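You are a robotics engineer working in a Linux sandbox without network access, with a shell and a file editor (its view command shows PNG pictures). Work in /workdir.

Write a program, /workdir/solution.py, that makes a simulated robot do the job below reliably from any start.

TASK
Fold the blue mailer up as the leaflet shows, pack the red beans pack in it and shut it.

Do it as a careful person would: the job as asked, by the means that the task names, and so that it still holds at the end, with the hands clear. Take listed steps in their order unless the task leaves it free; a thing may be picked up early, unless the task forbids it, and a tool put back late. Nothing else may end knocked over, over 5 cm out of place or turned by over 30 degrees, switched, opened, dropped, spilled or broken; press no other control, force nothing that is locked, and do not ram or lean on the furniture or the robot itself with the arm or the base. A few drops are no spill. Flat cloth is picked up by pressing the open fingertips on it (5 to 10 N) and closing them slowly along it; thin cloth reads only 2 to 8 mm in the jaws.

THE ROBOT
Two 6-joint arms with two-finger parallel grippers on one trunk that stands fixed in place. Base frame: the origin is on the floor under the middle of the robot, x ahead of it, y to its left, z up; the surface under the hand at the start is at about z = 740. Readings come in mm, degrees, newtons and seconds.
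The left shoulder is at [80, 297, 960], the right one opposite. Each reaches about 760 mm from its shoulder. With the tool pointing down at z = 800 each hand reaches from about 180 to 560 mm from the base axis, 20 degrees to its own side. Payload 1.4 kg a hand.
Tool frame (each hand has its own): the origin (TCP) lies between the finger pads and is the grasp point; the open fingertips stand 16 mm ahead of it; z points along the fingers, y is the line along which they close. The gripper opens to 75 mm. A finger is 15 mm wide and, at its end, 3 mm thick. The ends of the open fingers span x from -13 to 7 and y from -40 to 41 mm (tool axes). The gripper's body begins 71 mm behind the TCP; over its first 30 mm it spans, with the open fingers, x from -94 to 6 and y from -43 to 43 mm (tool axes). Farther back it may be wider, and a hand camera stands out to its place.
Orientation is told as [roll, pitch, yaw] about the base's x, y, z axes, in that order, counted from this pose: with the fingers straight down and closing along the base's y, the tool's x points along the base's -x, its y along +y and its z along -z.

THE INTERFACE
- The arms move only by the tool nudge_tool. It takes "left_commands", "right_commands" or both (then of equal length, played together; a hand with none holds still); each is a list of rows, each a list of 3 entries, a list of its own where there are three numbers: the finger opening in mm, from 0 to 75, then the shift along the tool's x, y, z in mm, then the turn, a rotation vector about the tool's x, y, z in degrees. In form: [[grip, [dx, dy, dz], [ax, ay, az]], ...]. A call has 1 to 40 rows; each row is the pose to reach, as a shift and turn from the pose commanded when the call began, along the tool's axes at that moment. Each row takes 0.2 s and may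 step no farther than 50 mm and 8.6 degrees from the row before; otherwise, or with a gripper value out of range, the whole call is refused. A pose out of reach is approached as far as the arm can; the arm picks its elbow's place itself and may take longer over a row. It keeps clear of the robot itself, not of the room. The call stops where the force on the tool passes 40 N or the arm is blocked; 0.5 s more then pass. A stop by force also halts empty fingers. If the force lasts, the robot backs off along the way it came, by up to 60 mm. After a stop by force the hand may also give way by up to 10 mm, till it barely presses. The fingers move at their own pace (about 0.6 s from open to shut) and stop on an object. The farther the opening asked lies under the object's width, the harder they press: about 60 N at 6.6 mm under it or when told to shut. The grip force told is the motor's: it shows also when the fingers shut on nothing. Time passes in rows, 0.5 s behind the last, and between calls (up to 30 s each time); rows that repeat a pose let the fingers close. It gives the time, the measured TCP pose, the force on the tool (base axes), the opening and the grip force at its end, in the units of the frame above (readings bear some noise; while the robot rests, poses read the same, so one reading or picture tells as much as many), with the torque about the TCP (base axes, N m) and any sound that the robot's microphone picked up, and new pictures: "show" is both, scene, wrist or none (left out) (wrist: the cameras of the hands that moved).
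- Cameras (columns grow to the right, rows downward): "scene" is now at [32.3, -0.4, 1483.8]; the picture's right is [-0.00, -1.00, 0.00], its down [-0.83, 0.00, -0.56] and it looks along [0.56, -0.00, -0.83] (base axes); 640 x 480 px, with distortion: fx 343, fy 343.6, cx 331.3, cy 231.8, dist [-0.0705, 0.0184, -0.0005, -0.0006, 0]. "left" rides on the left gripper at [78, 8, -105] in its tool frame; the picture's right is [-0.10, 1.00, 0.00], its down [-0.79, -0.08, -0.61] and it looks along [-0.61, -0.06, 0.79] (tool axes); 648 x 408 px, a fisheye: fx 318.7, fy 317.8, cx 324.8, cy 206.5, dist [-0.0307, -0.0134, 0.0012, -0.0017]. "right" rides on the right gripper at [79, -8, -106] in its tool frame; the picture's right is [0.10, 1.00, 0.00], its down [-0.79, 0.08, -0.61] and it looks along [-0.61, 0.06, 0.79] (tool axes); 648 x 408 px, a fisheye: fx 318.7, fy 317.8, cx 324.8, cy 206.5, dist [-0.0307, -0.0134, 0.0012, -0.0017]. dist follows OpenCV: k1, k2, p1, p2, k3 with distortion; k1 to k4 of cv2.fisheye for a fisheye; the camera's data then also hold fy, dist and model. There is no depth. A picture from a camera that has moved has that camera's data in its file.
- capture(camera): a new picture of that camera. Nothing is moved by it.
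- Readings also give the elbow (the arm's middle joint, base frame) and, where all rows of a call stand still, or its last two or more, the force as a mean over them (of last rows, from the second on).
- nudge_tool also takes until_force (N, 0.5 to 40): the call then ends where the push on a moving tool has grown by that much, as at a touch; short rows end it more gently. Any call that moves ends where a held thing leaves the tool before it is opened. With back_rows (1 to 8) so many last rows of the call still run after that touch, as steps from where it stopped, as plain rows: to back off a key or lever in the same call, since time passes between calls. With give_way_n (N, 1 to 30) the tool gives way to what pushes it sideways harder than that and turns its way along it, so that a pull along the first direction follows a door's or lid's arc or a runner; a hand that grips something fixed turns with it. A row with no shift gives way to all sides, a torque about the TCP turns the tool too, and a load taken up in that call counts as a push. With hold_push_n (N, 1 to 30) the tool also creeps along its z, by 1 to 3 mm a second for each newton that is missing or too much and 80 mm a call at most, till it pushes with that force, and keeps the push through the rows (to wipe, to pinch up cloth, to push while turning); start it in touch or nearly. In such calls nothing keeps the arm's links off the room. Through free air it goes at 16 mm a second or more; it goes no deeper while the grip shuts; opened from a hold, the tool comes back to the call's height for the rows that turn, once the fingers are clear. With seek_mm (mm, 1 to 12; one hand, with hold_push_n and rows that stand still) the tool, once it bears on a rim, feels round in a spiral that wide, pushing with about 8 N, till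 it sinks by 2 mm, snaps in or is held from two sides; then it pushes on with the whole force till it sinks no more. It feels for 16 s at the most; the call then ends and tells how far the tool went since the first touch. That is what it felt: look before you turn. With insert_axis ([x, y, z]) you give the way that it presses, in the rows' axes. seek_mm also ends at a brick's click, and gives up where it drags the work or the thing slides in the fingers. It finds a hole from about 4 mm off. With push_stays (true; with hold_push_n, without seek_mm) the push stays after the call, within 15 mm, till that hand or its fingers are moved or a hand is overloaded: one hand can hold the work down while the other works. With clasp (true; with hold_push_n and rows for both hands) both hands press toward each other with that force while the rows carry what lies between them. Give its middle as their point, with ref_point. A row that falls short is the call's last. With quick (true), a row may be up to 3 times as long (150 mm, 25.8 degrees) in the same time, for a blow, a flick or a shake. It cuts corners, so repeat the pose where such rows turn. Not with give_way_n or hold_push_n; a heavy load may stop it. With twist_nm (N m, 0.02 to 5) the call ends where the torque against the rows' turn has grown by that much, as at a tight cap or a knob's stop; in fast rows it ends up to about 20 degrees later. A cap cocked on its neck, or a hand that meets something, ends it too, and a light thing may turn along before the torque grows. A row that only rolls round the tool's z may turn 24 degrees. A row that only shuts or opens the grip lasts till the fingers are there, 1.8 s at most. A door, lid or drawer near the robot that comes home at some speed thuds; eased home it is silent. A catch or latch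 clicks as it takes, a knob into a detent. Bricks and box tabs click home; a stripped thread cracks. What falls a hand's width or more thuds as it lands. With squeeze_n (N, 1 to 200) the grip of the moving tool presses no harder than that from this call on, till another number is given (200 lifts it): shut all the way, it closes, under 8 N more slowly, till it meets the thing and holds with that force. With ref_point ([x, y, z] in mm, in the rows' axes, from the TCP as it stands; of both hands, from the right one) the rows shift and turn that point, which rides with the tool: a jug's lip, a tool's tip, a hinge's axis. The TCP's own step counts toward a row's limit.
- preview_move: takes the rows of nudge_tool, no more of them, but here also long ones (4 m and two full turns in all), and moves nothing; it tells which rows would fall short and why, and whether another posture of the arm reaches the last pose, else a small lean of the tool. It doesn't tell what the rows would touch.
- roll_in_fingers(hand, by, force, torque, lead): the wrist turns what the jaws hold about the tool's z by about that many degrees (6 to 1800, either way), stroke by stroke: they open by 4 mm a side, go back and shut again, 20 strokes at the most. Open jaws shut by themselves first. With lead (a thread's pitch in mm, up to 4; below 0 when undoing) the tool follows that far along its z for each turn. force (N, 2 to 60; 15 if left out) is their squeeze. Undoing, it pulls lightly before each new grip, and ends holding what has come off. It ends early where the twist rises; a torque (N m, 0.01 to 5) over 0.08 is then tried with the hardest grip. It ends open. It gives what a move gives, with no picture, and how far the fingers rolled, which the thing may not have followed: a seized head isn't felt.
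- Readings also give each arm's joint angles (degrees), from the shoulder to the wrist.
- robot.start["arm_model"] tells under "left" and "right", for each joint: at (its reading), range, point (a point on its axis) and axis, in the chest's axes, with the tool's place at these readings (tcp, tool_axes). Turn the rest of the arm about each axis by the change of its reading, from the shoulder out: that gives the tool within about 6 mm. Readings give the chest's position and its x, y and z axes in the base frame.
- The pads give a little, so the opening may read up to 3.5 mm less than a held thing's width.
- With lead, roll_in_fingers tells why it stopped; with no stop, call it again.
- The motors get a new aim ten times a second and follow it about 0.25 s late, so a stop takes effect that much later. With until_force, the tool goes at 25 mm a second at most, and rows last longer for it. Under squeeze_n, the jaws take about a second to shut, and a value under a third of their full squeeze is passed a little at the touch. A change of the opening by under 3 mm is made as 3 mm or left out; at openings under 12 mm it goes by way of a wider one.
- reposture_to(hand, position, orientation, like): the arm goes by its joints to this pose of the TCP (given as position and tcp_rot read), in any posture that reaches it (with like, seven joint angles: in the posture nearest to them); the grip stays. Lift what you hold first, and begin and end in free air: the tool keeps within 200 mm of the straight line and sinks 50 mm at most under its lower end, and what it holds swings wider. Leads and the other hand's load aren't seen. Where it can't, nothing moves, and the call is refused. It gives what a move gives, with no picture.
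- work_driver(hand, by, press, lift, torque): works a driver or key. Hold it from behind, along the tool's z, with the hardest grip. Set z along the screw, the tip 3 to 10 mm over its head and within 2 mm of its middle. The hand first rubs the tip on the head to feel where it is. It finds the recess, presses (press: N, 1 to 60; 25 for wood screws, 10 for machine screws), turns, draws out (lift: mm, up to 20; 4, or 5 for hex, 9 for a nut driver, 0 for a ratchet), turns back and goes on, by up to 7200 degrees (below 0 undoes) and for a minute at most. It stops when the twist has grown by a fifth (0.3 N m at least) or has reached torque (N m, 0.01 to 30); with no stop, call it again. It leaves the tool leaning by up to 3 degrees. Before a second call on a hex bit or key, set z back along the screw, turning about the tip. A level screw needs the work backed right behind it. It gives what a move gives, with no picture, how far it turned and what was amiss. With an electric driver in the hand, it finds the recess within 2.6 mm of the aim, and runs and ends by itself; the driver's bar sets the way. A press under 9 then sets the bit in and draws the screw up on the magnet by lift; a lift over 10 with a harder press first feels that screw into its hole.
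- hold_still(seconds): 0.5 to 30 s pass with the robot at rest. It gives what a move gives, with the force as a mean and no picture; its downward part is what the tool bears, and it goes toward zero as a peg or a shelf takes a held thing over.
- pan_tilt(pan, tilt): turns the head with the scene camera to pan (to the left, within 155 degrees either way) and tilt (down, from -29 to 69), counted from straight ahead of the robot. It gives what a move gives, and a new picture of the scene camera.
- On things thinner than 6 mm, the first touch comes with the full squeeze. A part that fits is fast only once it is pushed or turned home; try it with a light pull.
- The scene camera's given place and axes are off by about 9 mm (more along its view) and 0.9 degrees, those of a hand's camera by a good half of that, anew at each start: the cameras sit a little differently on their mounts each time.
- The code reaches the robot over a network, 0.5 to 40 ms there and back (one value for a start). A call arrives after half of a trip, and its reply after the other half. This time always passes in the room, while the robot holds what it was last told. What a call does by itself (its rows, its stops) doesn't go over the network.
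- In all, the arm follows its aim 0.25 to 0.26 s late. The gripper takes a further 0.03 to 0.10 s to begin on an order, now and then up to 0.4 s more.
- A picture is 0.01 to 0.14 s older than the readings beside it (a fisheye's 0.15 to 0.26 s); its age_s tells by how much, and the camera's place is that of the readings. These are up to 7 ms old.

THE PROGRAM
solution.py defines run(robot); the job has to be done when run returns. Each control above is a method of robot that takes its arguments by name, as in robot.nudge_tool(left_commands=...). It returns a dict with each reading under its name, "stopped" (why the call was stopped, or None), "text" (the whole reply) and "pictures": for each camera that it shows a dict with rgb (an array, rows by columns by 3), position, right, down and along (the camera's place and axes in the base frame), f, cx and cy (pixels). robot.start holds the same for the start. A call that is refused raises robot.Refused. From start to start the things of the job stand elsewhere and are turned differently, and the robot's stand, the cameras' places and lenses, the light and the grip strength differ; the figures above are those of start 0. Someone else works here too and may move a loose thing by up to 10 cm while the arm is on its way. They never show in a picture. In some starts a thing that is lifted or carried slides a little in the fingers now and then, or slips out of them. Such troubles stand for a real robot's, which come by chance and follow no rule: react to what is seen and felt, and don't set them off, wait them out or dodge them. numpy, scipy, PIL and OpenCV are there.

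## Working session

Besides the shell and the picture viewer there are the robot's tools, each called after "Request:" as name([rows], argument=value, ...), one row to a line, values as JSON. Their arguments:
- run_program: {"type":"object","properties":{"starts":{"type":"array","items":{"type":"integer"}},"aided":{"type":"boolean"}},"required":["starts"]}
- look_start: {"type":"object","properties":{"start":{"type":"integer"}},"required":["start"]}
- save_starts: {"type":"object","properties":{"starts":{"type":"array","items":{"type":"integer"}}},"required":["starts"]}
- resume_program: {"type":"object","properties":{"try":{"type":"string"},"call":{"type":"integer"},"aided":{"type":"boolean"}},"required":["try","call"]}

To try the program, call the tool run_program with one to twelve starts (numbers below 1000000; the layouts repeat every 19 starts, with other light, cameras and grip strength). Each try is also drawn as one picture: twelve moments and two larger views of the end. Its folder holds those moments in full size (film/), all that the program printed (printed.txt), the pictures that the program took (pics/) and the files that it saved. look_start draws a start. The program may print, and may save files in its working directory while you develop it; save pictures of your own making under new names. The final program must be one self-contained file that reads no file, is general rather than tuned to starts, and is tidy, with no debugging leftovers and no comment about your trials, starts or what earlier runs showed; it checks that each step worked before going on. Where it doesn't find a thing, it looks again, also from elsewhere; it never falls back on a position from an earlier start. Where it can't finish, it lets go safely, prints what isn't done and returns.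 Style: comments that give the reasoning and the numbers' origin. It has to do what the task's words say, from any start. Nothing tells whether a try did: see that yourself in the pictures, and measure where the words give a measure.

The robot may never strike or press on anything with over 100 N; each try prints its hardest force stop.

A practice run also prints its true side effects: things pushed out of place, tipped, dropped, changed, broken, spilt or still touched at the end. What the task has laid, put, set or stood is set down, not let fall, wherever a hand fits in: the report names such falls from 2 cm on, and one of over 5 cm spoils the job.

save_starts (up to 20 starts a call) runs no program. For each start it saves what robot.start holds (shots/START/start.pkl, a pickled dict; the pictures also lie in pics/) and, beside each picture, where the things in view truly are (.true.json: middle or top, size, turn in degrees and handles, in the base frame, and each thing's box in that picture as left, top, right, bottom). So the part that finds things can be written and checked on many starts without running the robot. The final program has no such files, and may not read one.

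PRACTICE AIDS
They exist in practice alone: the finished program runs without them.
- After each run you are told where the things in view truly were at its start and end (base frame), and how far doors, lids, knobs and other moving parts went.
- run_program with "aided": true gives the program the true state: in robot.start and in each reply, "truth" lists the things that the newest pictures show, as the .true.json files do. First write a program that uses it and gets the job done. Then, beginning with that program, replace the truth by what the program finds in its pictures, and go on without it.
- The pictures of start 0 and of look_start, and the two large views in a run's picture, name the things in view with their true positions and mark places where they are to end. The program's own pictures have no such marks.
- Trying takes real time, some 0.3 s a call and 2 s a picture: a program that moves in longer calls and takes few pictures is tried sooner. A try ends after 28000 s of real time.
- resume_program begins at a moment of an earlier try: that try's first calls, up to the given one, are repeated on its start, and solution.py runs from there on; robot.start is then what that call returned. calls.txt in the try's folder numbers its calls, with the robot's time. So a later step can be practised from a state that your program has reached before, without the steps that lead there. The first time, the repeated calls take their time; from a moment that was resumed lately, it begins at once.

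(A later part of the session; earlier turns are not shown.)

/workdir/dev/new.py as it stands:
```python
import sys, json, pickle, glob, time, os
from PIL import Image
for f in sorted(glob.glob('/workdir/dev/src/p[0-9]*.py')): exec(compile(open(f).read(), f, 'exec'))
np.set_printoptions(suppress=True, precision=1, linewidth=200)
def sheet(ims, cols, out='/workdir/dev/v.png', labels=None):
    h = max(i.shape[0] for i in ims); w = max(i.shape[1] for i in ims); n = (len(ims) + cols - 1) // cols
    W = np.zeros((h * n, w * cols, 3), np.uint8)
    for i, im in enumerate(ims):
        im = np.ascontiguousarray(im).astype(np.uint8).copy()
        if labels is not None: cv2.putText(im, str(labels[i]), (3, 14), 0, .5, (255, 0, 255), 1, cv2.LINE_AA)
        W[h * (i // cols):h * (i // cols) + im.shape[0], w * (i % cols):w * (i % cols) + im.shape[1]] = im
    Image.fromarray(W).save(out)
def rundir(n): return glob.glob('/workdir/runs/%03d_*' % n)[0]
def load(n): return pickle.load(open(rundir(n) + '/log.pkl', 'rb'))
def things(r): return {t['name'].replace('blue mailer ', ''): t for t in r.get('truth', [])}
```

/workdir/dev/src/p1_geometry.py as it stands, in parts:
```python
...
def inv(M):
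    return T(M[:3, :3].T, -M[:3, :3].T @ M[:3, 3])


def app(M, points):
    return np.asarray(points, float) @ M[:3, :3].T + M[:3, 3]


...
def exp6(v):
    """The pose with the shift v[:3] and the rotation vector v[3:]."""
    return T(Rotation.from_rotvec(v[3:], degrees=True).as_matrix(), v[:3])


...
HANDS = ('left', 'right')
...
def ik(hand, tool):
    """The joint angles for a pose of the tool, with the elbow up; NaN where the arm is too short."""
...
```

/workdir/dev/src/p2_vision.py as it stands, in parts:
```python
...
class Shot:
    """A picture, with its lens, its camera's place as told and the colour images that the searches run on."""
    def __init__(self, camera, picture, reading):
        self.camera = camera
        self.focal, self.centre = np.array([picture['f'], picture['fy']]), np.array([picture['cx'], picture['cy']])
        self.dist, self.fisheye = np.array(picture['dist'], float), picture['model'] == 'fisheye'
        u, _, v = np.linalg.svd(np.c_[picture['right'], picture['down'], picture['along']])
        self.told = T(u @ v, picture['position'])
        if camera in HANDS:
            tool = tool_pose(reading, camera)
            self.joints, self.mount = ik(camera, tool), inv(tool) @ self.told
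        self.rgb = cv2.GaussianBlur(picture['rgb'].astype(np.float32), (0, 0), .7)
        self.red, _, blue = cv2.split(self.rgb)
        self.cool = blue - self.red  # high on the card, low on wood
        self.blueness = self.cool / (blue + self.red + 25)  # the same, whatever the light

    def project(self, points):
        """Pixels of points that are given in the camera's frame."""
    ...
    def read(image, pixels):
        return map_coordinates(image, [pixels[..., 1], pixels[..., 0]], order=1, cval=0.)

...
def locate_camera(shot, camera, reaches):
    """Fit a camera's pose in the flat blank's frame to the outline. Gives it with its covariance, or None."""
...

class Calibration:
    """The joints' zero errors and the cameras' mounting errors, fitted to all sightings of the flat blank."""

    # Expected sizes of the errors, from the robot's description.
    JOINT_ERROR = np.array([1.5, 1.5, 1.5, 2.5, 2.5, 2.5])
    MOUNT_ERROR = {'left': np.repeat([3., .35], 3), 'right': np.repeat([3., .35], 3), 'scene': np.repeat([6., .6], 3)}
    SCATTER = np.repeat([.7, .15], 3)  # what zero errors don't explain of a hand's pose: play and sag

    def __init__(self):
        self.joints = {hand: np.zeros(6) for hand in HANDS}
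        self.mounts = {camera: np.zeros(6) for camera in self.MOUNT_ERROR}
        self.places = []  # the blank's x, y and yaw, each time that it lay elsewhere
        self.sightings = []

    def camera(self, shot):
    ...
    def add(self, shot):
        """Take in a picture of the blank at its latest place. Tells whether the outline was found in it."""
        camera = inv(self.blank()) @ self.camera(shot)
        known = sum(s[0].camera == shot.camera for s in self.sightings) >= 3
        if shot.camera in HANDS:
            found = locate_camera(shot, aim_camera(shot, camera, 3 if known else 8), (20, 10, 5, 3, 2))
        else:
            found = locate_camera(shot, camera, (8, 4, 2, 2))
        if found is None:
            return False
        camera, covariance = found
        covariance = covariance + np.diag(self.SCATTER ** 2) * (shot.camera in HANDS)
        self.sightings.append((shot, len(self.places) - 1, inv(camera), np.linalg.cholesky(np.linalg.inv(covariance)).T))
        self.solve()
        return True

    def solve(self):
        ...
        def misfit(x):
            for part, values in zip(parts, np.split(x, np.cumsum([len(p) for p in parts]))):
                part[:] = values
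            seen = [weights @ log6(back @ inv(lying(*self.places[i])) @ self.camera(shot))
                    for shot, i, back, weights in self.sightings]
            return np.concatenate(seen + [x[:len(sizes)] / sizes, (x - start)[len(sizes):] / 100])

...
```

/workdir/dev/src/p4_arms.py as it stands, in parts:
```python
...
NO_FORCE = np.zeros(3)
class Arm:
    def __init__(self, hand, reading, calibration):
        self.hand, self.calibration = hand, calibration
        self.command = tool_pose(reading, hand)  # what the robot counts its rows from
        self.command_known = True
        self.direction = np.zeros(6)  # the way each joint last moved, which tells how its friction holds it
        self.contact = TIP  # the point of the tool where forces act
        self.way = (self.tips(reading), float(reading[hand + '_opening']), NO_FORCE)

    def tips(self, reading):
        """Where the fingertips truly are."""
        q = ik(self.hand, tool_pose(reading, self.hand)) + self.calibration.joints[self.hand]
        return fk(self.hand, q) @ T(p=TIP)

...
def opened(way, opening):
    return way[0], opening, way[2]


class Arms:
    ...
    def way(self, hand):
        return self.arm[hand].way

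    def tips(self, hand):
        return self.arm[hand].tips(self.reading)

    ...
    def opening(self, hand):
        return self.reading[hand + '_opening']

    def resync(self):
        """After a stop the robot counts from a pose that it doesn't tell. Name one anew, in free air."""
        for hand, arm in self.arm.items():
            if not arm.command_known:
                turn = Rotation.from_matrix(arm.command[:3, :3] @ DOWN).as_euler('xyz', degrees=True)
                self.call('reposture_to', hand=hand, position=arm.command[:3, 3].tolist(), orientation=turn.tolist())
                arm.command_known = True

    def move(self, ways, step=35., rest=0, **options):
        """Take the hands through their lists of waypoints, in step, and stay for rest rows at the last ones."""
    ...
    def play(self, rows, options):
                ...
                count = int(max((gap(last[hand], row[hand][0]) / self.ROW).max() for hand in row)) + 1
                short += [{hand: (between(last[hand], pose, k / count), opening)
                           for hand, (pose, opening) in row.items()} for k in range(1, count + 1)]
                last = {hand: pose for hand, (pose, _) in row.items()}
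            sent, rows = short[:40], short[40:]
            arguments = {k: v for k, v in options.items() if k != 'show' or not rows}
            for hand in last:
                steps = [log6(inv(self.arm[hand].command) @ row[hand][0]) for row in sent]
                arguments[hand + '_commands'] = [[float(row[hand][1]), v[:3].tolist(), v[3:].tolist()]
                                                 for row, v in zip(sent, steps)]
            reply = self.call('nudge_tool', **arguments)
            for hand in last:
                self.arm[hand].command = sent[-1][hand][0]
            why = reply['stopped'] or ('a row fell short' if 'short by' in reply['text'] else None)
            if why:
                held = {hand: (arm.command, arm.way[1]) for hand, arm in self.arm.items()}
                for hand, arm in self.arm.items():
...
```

View /workdir/dev/v.png

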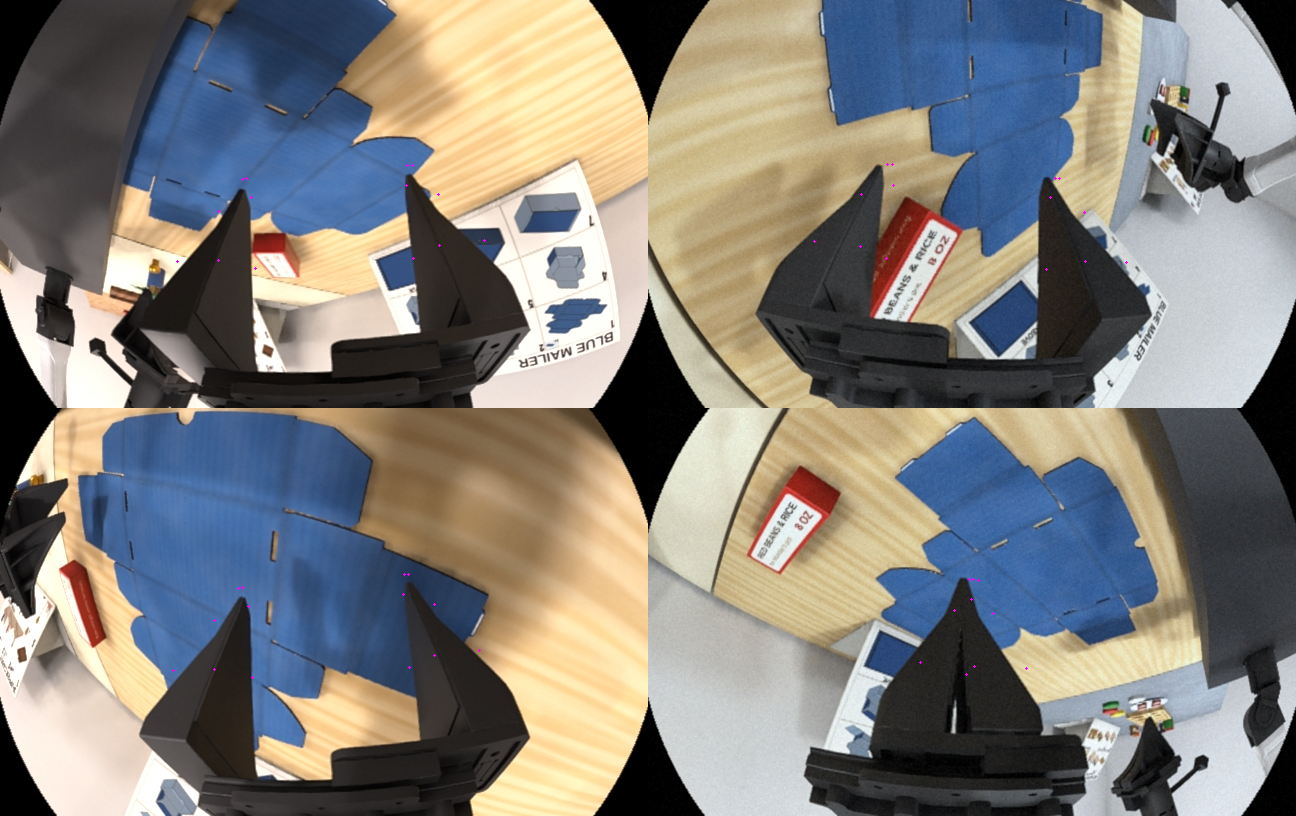

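Request:
save_starts(starts=[100,101,102,103,104,105,106,107,108,109,110,111,112,113,114,115,116,117,118,119])

```text
shots/100: start.pkl, pics/000_scene.true.json, pics/000_right.true.json, pics/000_left.true.json
shots/101: start.pkl, pics/000_scene.true.json, pics/000_right.true.json, pics/000_left.true.json
shots/102: start.pkl, pics/000_scene.true.json, pics/000_right.true.json, pics/000_left.true.json
shots/103: start.pkl, pics/000_scene.true.json, pics/000_right.true.json, pics/000_left.true.json
shots/104: start.pkl, pics/000_scene.true.json, pics/000_right.true.json, pics/000_left.true.json
shots/105: start.pkl, pics/000_scene.true.json, pics/000_right.true.json, pics/000_left.true.json
shots/106: start.pkl, pics/000_scene.true.json, pics/000_right.true.json, pics/000_left.true.json
shots/107: start.pkl, pics/000_scene.true.json, pics/000_right.true.json, pics/000_left.true.json
shots/108: start.pkl, pics/000_scene.true.json, pics/000_right.true.json, pics/000_left.true.json
shots/109: start.pkl, pics/000_scene.true.json, pics/000_right.true.json, pics/000_left.true.json
shots/110: start.pkl, pics/000_scene.true.json, pics/000_right.true.json, pics/000_left.true.json
shots/111: start.pkl, pics/000_scene.true.json, pics/000_right.true.json, pics/000_left.true.json
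shots/112: start.pkl, pics/000_scene.true.json, pics/000_right.true.json, pics/000_left.true.json
shots/113: start.pkl, pics/000_scene.true.json, pics/000_right.true.json, pics/000_left.true.json
shots/114: start.pkl, pics/000_scene.true.json, pics/000_right.true.json, pics/000_left.true.json
shots/115: start.pkl, pics/000_scene.true.json, pics/000_right.true.json, pics/000_left.true.json
shots/116: start.pkl, pics/000_scene.true.json, pics/000_right.true.json, pics/000_left.true.json
shots/117: start.pkl, pics/000_scene.true.json, pics/000_right.true.json, pics/000_left.true.json
shots/118: start.pkl, pics/000_scene.true.json, pics/000_right.true.json, pics/000_left.true.json
shots/119: start.pkl, pics/000_scene.true.json, pics/000_right.true.json, pics/000_left.true.json
```

```bash
cd /workdir/dev && grep -n "def flap_at\|def flap_force\|def back_at\|def front_at\|def wall\|def hand(\|def world\|def locate" -A2 *.py | grep -v "^ops4_ok\|^--" | cut -c1-260 | head -50; cat e28.py e27.py e25.py e24.py | cut -c1-400; cat dry.py
```

```text
aid.py:14:def locate(b): b.F = true_frame(b.last) @ exp6(np.array([3, -.6, 0, 0, 0, -.3]))
aid.py-15-def begin(robot):
aid.py-16-    b = Bot(robot)
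ops3.py:35:def wall_pusher(b, w, a, k=1., y=70):
ops3.py-36-    c, s = cs(a); return b.at(w, front_at(a, 50, y, 7), 90, (-8, 15), force=(k * s, 0, k * c))
ops3.py-37-def pre_roll(b, w):
ops4.py:127:def wall_pusher(b, w, a, k=1., y=80):
ops4.py-128-    c, s = cs(a); return b.at(w, front_at(a, 50, y, 5), 90, (-8, 30), force=(k * s, 0, k * c))
ops4.py-129-def nudge_back(b, w, to=92):
poses.py:3:def hand(p, turn=0, lean=(0, 0), pad=0):
poses.py-4-    R = Rot.from_rotvec((-lean[1], lean[0], 0), degrees=True).as_matrix() @ rz(-turn) @ R0
poses.py-5-    return T(R, p) @ T(p=(0, -pad, 0))
poses.py:6:def world(h, F, M): return F @ (M if h == 'left' else MIRROR @ M @ MIRROR)
poses.py:7:def front_at(a, r, y, out=0.):
poses.py-8-    c, s = cs(a); return np.array([-54.1 - r * c - out * s, y, MID + r * s - out * c])
poses.py:9:def back_at(a, r, y, out=0.): return front_at(a, r, y, out) * (-1, 1, 1)
poses.py:10:def wall(sx, a): return frames({'front': a, 'back': a})['back' if sx > 0 else 'front']
poses.py:11:def flap_at(x, y0, r, a, z0=.5):
poses.py-12-    c, s = cs(a); return np.array([x, y0 + r * c, z0 + r * s])
poses.py:13:def flap_force(a, P, Q):
poses.py-14-    c, s = cs(a); return (0, -P * c - Q * s, Q * c - P * s)
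def work(b):
    locate(b)
    pack_in(b, T(rz(-21), (412, -306, 740)))
    if 'DRY' not in globals(): locate(b)
    note(b, 'left', front=89, back=89); wing(b, 'right'); wing(b, 'left'); tuck(b, 'right'); close(b, 'right')
def work(b):
    for a in b.arm.values(): a.sure = False
    b.sync(); locate(b); w = 'right'; h = 'left'
    b.move({h: floor_hold(b, h, 'side')})
    curl(b, w, x=-6, lx=(7, -3), top=44); i0 = 20
    b.tag = 'to roll ' + w; first = roller(b, w, i0 - 2, 0); off = T(p=own(b, w, (0, 12, 0)))
    b.move({w: [(T(p=(0, 0, 60 if i0 > 30 else 20)) @ off @ first[0], 0, first[2])]}, rest=2); b.move({w: [(off @ first[0], 0, first[2])]}); b.tag = 'roll ' + w; note(b, w, inner=150, top=26)
    tell(b, 'first', w)
    for A in ((20,), (27, 36), (46, 56), (66, 76), (90,), (105,), (120,), (135, 150), (165, 178)):
        b.move({w: [roller(b, w, i) for i in A]}, show='wrist'); tell(b, 'roll%d' % A[-1], w)
def work(b):
    w, h = 'left', 'right'; locate(b); b.tag = 'hold'; note(b, w, front=82, back=80)
    b.move({h: floor_hold(b, h, 'side')})
    pre_roll(b, w); b.move({w: [b.at(w, (-10, 210, 110), 0, (-5, 25))]}); note(b, w, front=86, back=87)
    nudge_back(b, w); nudge_front(b, w); b.move({w: [b.at(w, (-40, 200, 110), 30, (-8, 25))]})
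    root_up(b, w); tuck_in(b, w); lock(b, w)
def work(b):
    back_up(b); locate(b); shift(b, T(p=(385, 55, 740)))
    if 'DRY' not in globals(): locate(b)
    b.move({'left': home(b, 'left')})
    ears(b, 'left', 'wide'); locate(b); ears(b, 'right', 'narrow')
# dry run of solution.py against the clearance model: dry.py [xc yc] [tag to draw]
from geo import *
from caps import iksep
import os, io, contextlib
ns = {}; exec(open('/workdir/solution.py').read(), ns)
xc, yc = (float(v) for v in sys.argv[1:3]) if len(sys.argv) > 2 else (330, 60)
F0 = T(p=(xc, yc, 740)); rec = []
class DBot(ns['Bot']):
    def trace(s, h, M, g, cmd):
        o = s.arm[ns['OTHER'][h]]; s.arm[h].now = cmd
        rec.append((s.tag, h, M, g, dict(s.fold), s.F.copy(), (o.h, o.goal, o.grip), cmd @ T(p=(.5, 0, 16)), (o.h, getattr(o, 'now', o.cmd) @ T(p=(.5, 0, 16)), o.grip)))
    def save(s): pass
    def note(s):
        for h, a in s.arm.items():
            M = fk(h, a.joints(a.goal) - a.off); s.last[h + '_position'] = M[:3, 3]; s.last[h + '_tcp_rot'] = torpy(M[:3, :3])
class Fake:
    Bot = DBot; clock = 0
    def __init__(s): s.start = pickle.load(open('/workdir/shots/18/start.pkl', 'rb'))
    def __getattr__(s, n):
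        def f(**kw):
            Fake.clock += .5 + kw.get('seconds', 0) + .2 * len(kw.get('left_commands', kw.get('right_commands', [])))
            return dict(text='', stopped=None, pictures=dict(scene=None, left=None, right=None))
        return f
ns['things'] = lambda r: {'front wall': dict(now=5)}
def loc(b):
    if not ns["RESUME"] and b.n == 0: b.F = F0.copy()
ns['Bot'] = DBot; ns['locate'] = loc; ns['tell'] = lambda *a: None; ns['DRY'] = True
if ns['RESUME']: F0 = np.array(ns['RESUME']['F'])
ns['run'](Fake()); print('sim time %.0f' % Fake.clock)
groups = {}
for r in rec: groups.setdefault((r[0], r[1]), []).append(r)
for (tag, h), rs in groups.items():
    worst = {}; mg = [margin(h, r[2] @ T(p=(-.5, 0, -16))) for r in rs]
    for i, r in enumerate(rs):
        c = clear(h, r[2], r[3], r[5], r[4], r[6], ns.get('EXTRA'))
        A, B = (r[7] @ T(p=(-.5, 0, -16)), r[3]), (r[8][1] @ T(p=(-.5, 0, -16)), r[8][2]); v = iksep(*A, *B) if h == 'left' else iksep(*B, *A); c[v[1] + '-' + v[2], 'other'] = v[0]
        for k, p in hand_parts(h, r[7], r[3]).items():
            S = surf(p); c[k, 'beam'] = min(c[k, 'beam'], np.max([S[:, 0] - 150, 787 - S[:, 2], S[:, 2] - 850], 0).min(), np.maximum(np.hypot(S[:, 0] - 60, S[:, 1] - 300 * SIDE[h]) - 58, S[:, 2] - 1010).min())
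        for k, v in c.items():
            k = (k[0].rstrip('+-'), k[1])
            if v < worst.get(k, (1e9,))[0]: worst[k] = (v, i)
    near = sorted((v, i, k) for k, (v, i) in worst.items() if v < {'other': 24, 'beam': 20}.get(k[1], 5) and k != ('tip', 'table') and k != ('tip', 'floor'))
    print('%s %s n%d J%.0f: ' % (tag, h[0], len(rs), min(mg)) + ', '.join('%s/%s %.0f@%d' % (*k, v, i) for v, i, k in near[:7]))
if len(sys.argv) > 3:
    rs = [r for r in rec if r[0] == sys.argv[3]]; idx = [int(v) for v in sys.argv[5:]]
    sheet([draw(rs[i][5], rs[i][4], [rs[i][1:4], rs[i][6]], float(az), k=1.) for i in idx for az in sys.argv[4].split(',')], 3)
```

```bash
cd /workdir/dev && python3 - <<'E'
s=open('src/p2_vision.py').read()
s=s.replace('''class Calibration:''','''def find_fingertips(shot):
    """Where the two open fingers end in their hand's picture: the points in the tool's frame and their pixels."""
    found = []
    for side in (1, -1):
        point = FINGER_END + (0, side * (shot.opening / 2 + 1), 0)
        corner = np.round(shot.project(app(inv(shot.mount), point))) - 40
        steps = np.arange(0, 80, .25)
        light = shot.read(shot.rgb.max(2), corner + np.stack(np.meshgrid(steps, steps), -1))
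        black = np.percentile(light[-20:], 5)
        level = black + 25
        for _ in range(2):  # the second time halfway between the finger and what lies behind its end
            _, labels = cv2.connectedComponents((light < level).astype(np.uint8))
            finger = labels == np.bincount(labels[-1], minlength=2)[1:].argmax() + 1
            rows, columns = np.nonzero(finger)
            if len(rows) == 0 or rows[0] < 20:
                break
            column = columns[rows < rows[0] + 12].mean()
            level = (black + np.median(light[rows[0] - 20:rows[0] - 10, int(column)])) / 2
        else:
            if level > black + 22 and 12 < finger[rows[0] + 20].sum() < 48:  # clear against it, and as slim as it is
                found.append((point, corner + np.array([column, rows[0]]) / 4))
    return found


class Calibration:''')
s=s.replace("self.joints, self.mount = ik(camera, tool), inv(tool) @ self.told\n","self.joints, self.mount = ik(camera, tool), inv(tool) @ self.told\n            self.opening = reading[camera + '_opening']\n")
s=s.replace('''def find_fingertips''','''FINGER_END = np.array([5.5, 0, 15.5])  # the corner of a fingertip that stands out in its camera's picture


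def find_fingertips''')
open('src/p2_vision.py','w').write(s)
E
cat > t.py <<'E'
from new import *
E=[]
for s in list(range(19))+list(range(100,120)):
    r=pickle.load(open('/workdir/shots/%d/start.pkl'%s,'rb'))
    for c in HANDS:
        sh=Shot(c,r['pictures'][c],r); f=find_fingertips(sh)
        if len(f)==2:
            P=np.array([a for a,b in f]); U=np.array([b for a,b in f])
            x=least_squares(lambda x:(sh.project(app(inv(sh.mount),(P-P.mean(0))@exp6(np.r_[0,0,0,sh.mount[:3,2]*x[3]])[:3,:3].T+P.mean(0)+x[:3]))-U).ravel(),np.zeros(4)).x; E.append(x)
        else: print(s,c,len(f),end='; ')
E=np.array(E); np.set_printoptions(precision=2); print(len(E),E.mean(0),E.std(0),np.median(E,0),abs(E).max(0))
L=pickle.load(open('/workdir/runs/062_start9/log.pkl','rb'))
for c in HANDS:
  for d in L:
    if c in d['pictures'] and d[c+'_opening']>70:
        p=dict(d['pictures'][c]); p['rgb']=cv2.imdecode(p['rgb'],1); print(c,d['n'],*[b for a,b in find_fingertips(Shot(c,p,d))])
E
python3 t.py
```

```text
0 right 0; 2 right 1; 3 right 1; 5 right 1; 6 right 1; 8 right 1; 9 right 1; 11 left 1; 11 right 1; 12 right 1; 13 right 1; 14 left 1; 14 right 1; 15 right 1; 101 right 1; 103 right 1; 107 right 1; 108 right 1; 109 right 1; 114 right 1; 118 right 1; 119 right 1; 56 [ 2.49 -0.72 -2.83 -0.02] [4.66 3.2  5.38 0.53] [ 2.49 -0.68 -2.77 -0.03] [17.6  11.47 14.59  2.86]
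left 3 [408.9  173.75] [240.92 188.75]
left 4 [409.13 173.75] [241.3  188.75]
left 5 [409.35 173.75] [241.23 188.75]
left 6 [409.08 173.75] [240.91 188.75]
left 30 [409.44 173.5 ] [241.3 189. ]
left 31 [408.93 173.75] [241.4 188.5]
left 32 [409.05 173.75] [241.09 188.5 ]
left 33 [409.08 173.75]
right 3 [398.9 177. ] [230.1  164.75]
right 4 [398.74 177.  ] [230.15 164.75]
right 5 [398.68 177.  ] [229.97 164.5 ]
right 6 [398.81 177.  ] [230.04 164.75]
right 12 [398.74 177.  ] [230.25 164.5 ]
right 30 [398.63 177.  ] [229.94 164.5 ]
right 31 [398.75 177.  ] [230.13 164.5 ]
right 32 [399.09 177.  ] [230.07 164.75]
right 33 [398.52 177.  ] [230.08 164.75]
```

```bash
cd /workdir/dev && cat > t.py <<'E'
from new import *
np.set_printoptions(precision=2)
rows={h:[] for h in HANDS}
for n in (38,42,45,47,54,55,58,59,60,61):
    for d in load(n):
        for c in HANDS:
            if c in d['pictures'] and d[c+'_opening']>14 and d[c+'_finger_force']<3:
                sh=Shot(c,d['pictures'][c],d); f=find_fingertips(sh)
                if len(f)==2: rows[c].append((sh,f))
for c in HANDS:
    print(c,len(rows[c]),sorted(set(round(sh.opening) for sh,f in rows[c])))
    def res(x): return np.concatenate([(sh.project(app(inv(sh.mount@exp6(np.r_[x[:3],0,0,x[3]])),p+(0,np.sign(p[1])*x[4],0)))-u) for sh,f in rows[c] for p,u in f])
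    r=least_squares(res,np.zeros(5),loss='soft_l1',f_scale=.3); print(r.x,np.median(abs(r.fun)))
E
python3 t.py
```

```text
left 2 [36, 40]
[  2.79  14.21 -94.58  16.61  10.93] 2.168653156826011
right 1 [75]
[-1.59  3.05  0.78  0.19  1.5 ] 5.3354085594037315e-09
```

```bash
cd /workdir/dev && grep -n "def find_fingertips" src/p2_vision.py && python3 - <<'E'
s=open('src/p2_vision.py').read()
s=s.replace("FINGER_END = np.array([5.5, 0, 15.5])","FINGER_END = np.array([5.5, 2, 15.5])")
s=s.replace("point = FINGER_END + (0, side * (shot.opening / 2 + 1), 0)","point = (FINGER_END + (0, shot.opening / 2, 0)) * (1, side, 1)")
s=s.replace("        self.sightings = []\n","        self.sightings, self.fingertips = [], []\n")
s=s.replace("""        if shot.camera in HANDS:
            found = locate_camera(shot, aim_camera""","""        if shot.camera in HANDS:
            self.fingertips += [(shot, *tip) for tip in find_fingertips(shot)]
            found = locate_camera(shot, aim_camera""")
s=s.replace("""            return np.concatenate(seen + [x""","""            seen += [shot.project(app(inv(shot.mount @ exp6(self.mounts[shot.camera])), point)) - pixel
                     for shot, point, pixel in self.fingertips]
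            return np.concatenate(seen + [x""")
open('src/p2_vision.py','w').write(s)
s=open('src/p4_arms.py').read()
s=s.replace("self.way = (self.tips(reading), float(reading[hand + '_opening']), NO_FORCE)","self.way = (self.tips(reading), min(reading[hand + '_opening'], 75.), NO_FORCE)")
s=s.replace("[[float(row[hand][1]), v[:3]","[[min(float(row[hand][1]), 75.), v[:3]")
s=s.replace('''    def resync(self):''','''    def jaws(self, hand, opening, squeeze=200):
        """Open or shut a hand where it is, and wait for the fingers. Gives the opening that they come to."""
        self.move({hand: [opened(self.way(hand), opening)]}, rest=2 if squeeze == 200 else 5, squeeze_n=squeeze)
        return self.opening(hand)

    def resync(self):''')
open('src/p4_arms.py','w').write(s)
E
grep -n "" ../runs/061_start18/calls.txt | tail -3; sed -n 1,400p ../runs/054_start18/printed.txt | cut -c1-170 | head -70
```

```text
200:def find_fingertips(shot):
185:185 442.5 s nudge_tool
186:186 453.1 s hold_still
187:187 453.1 s capture
28 under r(234 56 53) e(-2 1 -7) F(-1 0 -2) | M(337 65 741)2 t0 bw=22 fw=76 liw=35 lwt=4 
31 side l(12 156 -1) e(-3 4 -6) F(2 0 25) | M(337 65 742)2 t0 fw=66 
32 over r(144 56 161) e(-4 1 -7) F(7 -2 -2) l(12 156 -1) e(-3 4 -6) F(1 0 24) | M(337 65 746)2 t3 bw=60 low=2 l=8 
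33 over r(-9 56 139) e(-5 1 -1) F(3 1 0) l(12 156 -1) e(-3 4 -6) F(1 -2 26) | M(337 65 742)2 t0 bw=112 lbe=-1 low=0 
34 over r(-14 50 55) e(3 -5 9) F(2 0 6) l(12 155 -1) e(-3 3 -6) F(-3 -0 25) | M(337 65 741)2 t0 bw=140 lbe=-6 l=12 rbe=-5 
  lag 8.9 f 3.5
  lag 3.7 f 7.1
38 held r(-25 55 43) e(-8 -0 -4) F(2 -2 5) | bw=148 lbe=-29 l=13 rbe=-29 
39 free r(107 170 187) e(-3 0 -3) F(0 -1 -2) | M(337 65 742)2 t0 bw=88 lbe=-13 l=2 rbe=-13 
41 fover r(-22 48 32) e(-9 3 2) F(-7 2 9) l(12 155 -1) e(-3 3 -6) F(-1 -0 25) | M(338 65 741)3 t0 fw=138 lfe=-4 rfe=-3 
  lag 6.6 f 5.2
  lag 5.1 f 7.9
  lag 4.0 f 9.9
  lag 3.5 f 10.0
47 held r(-19 48 29) e(-6 3 -1) F(-6 2 10) | M(339 65 741)3 t0 fw=144 lfe=-18 rfe=-18 
48 free r(-78 44 89) e(-0 -1 -2) F(-1 1 -1) | M(339 65 742)3 t0 fw=86 lfe=-6 rfe=-6 
49 free r(-42 222 161) e(-2 2 1) F(1 -1 -0) | 
51 pinched l(-59 22 33) e(-3 2 -2) F(1 0 0) | M(335 65 742)4 t0 bw=86 fw=88 
54 shifted l(-57 17 102) e(2 -3 0) F(-1 1 -3) | M(372 55 741)1 t0 bw=83 fw=86 l=0 
56 held r(-13 71 -4) e(-13 9 -9) F(0 0 25) l(73 126 19) e(0 -1 1) F(-1 1 2) | lbe=-10 
57 bear l(31 125 23) e(-5 -2 -1) F(3 2 0) | bw=86 lbe=47 
58 bear l(17 98 33) e(1 0 1) F(-1 1 -0) | lbe=96 
59 bear l(40 65 16) e(1 1 2) F(-3 2 2) | bw=78 lbe=158 
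61 free l(20 129 28) e(2 -1 3) F(-1 -0 -2) | lbe=91 
63 fear l(-41 132 24) e(-9 1 -5) F(-2 -0 2) | fw=90 lfe=29 
64 fear l(-25 105 34) e(-6 2 -4) F(-3 1 -0) | fw=89 lfe=82 
65 fear l(-40 68 14) e(-2 -0 -0) F(-1 0 2) | fw=82 lfe=155 
67 free l(-20 111 15) e(-0 2 -1) F(3 -1 -2) | lfe=90 
68 end l(-41 220 160) e(-1 -0 0) F(-1 -1 -2) | 
69 held l(-32 54 -1) e(-9 6 -6) F(-0 1 26) r(74 128 18) e(1 1 -0) F(1 0 0) | rbe=-8 
70 bear r(31 126 22) e(-4 -1 -2) F(4 1 -3) | bw=84 rbe=44 
71 bear r(16 96 33) e(0 -1 1) F(-1 3 -0) | rbe=96 
72 bear r(40 66 13) e(0 2 -1) F(-3 4 1) | bw=78 rbe=159 
74 free r(19 128 26) e(1 -2 1) F(1 -0 -4) | rbe=91 
76 fear r(-39 132 24) e(-8 2 -5) F(-6 2 -0) | fw=88 rfe=31 
77 fear r(-22 107 35) e(-3 4 -3) F(-3 3 0) | rfe=80 
78 fear r(-38 67 15) e(0 -1 1) F(1 1 2) | fw=83 rfe=150 
80 free r(-22 109 14) e(-2 -0 -2) F(1 -0 -2) | fw=80 rfe=87 
81 end r(-41 220 160) e(-1 0 -0) F(-1 0 -1) | 
real 321
```

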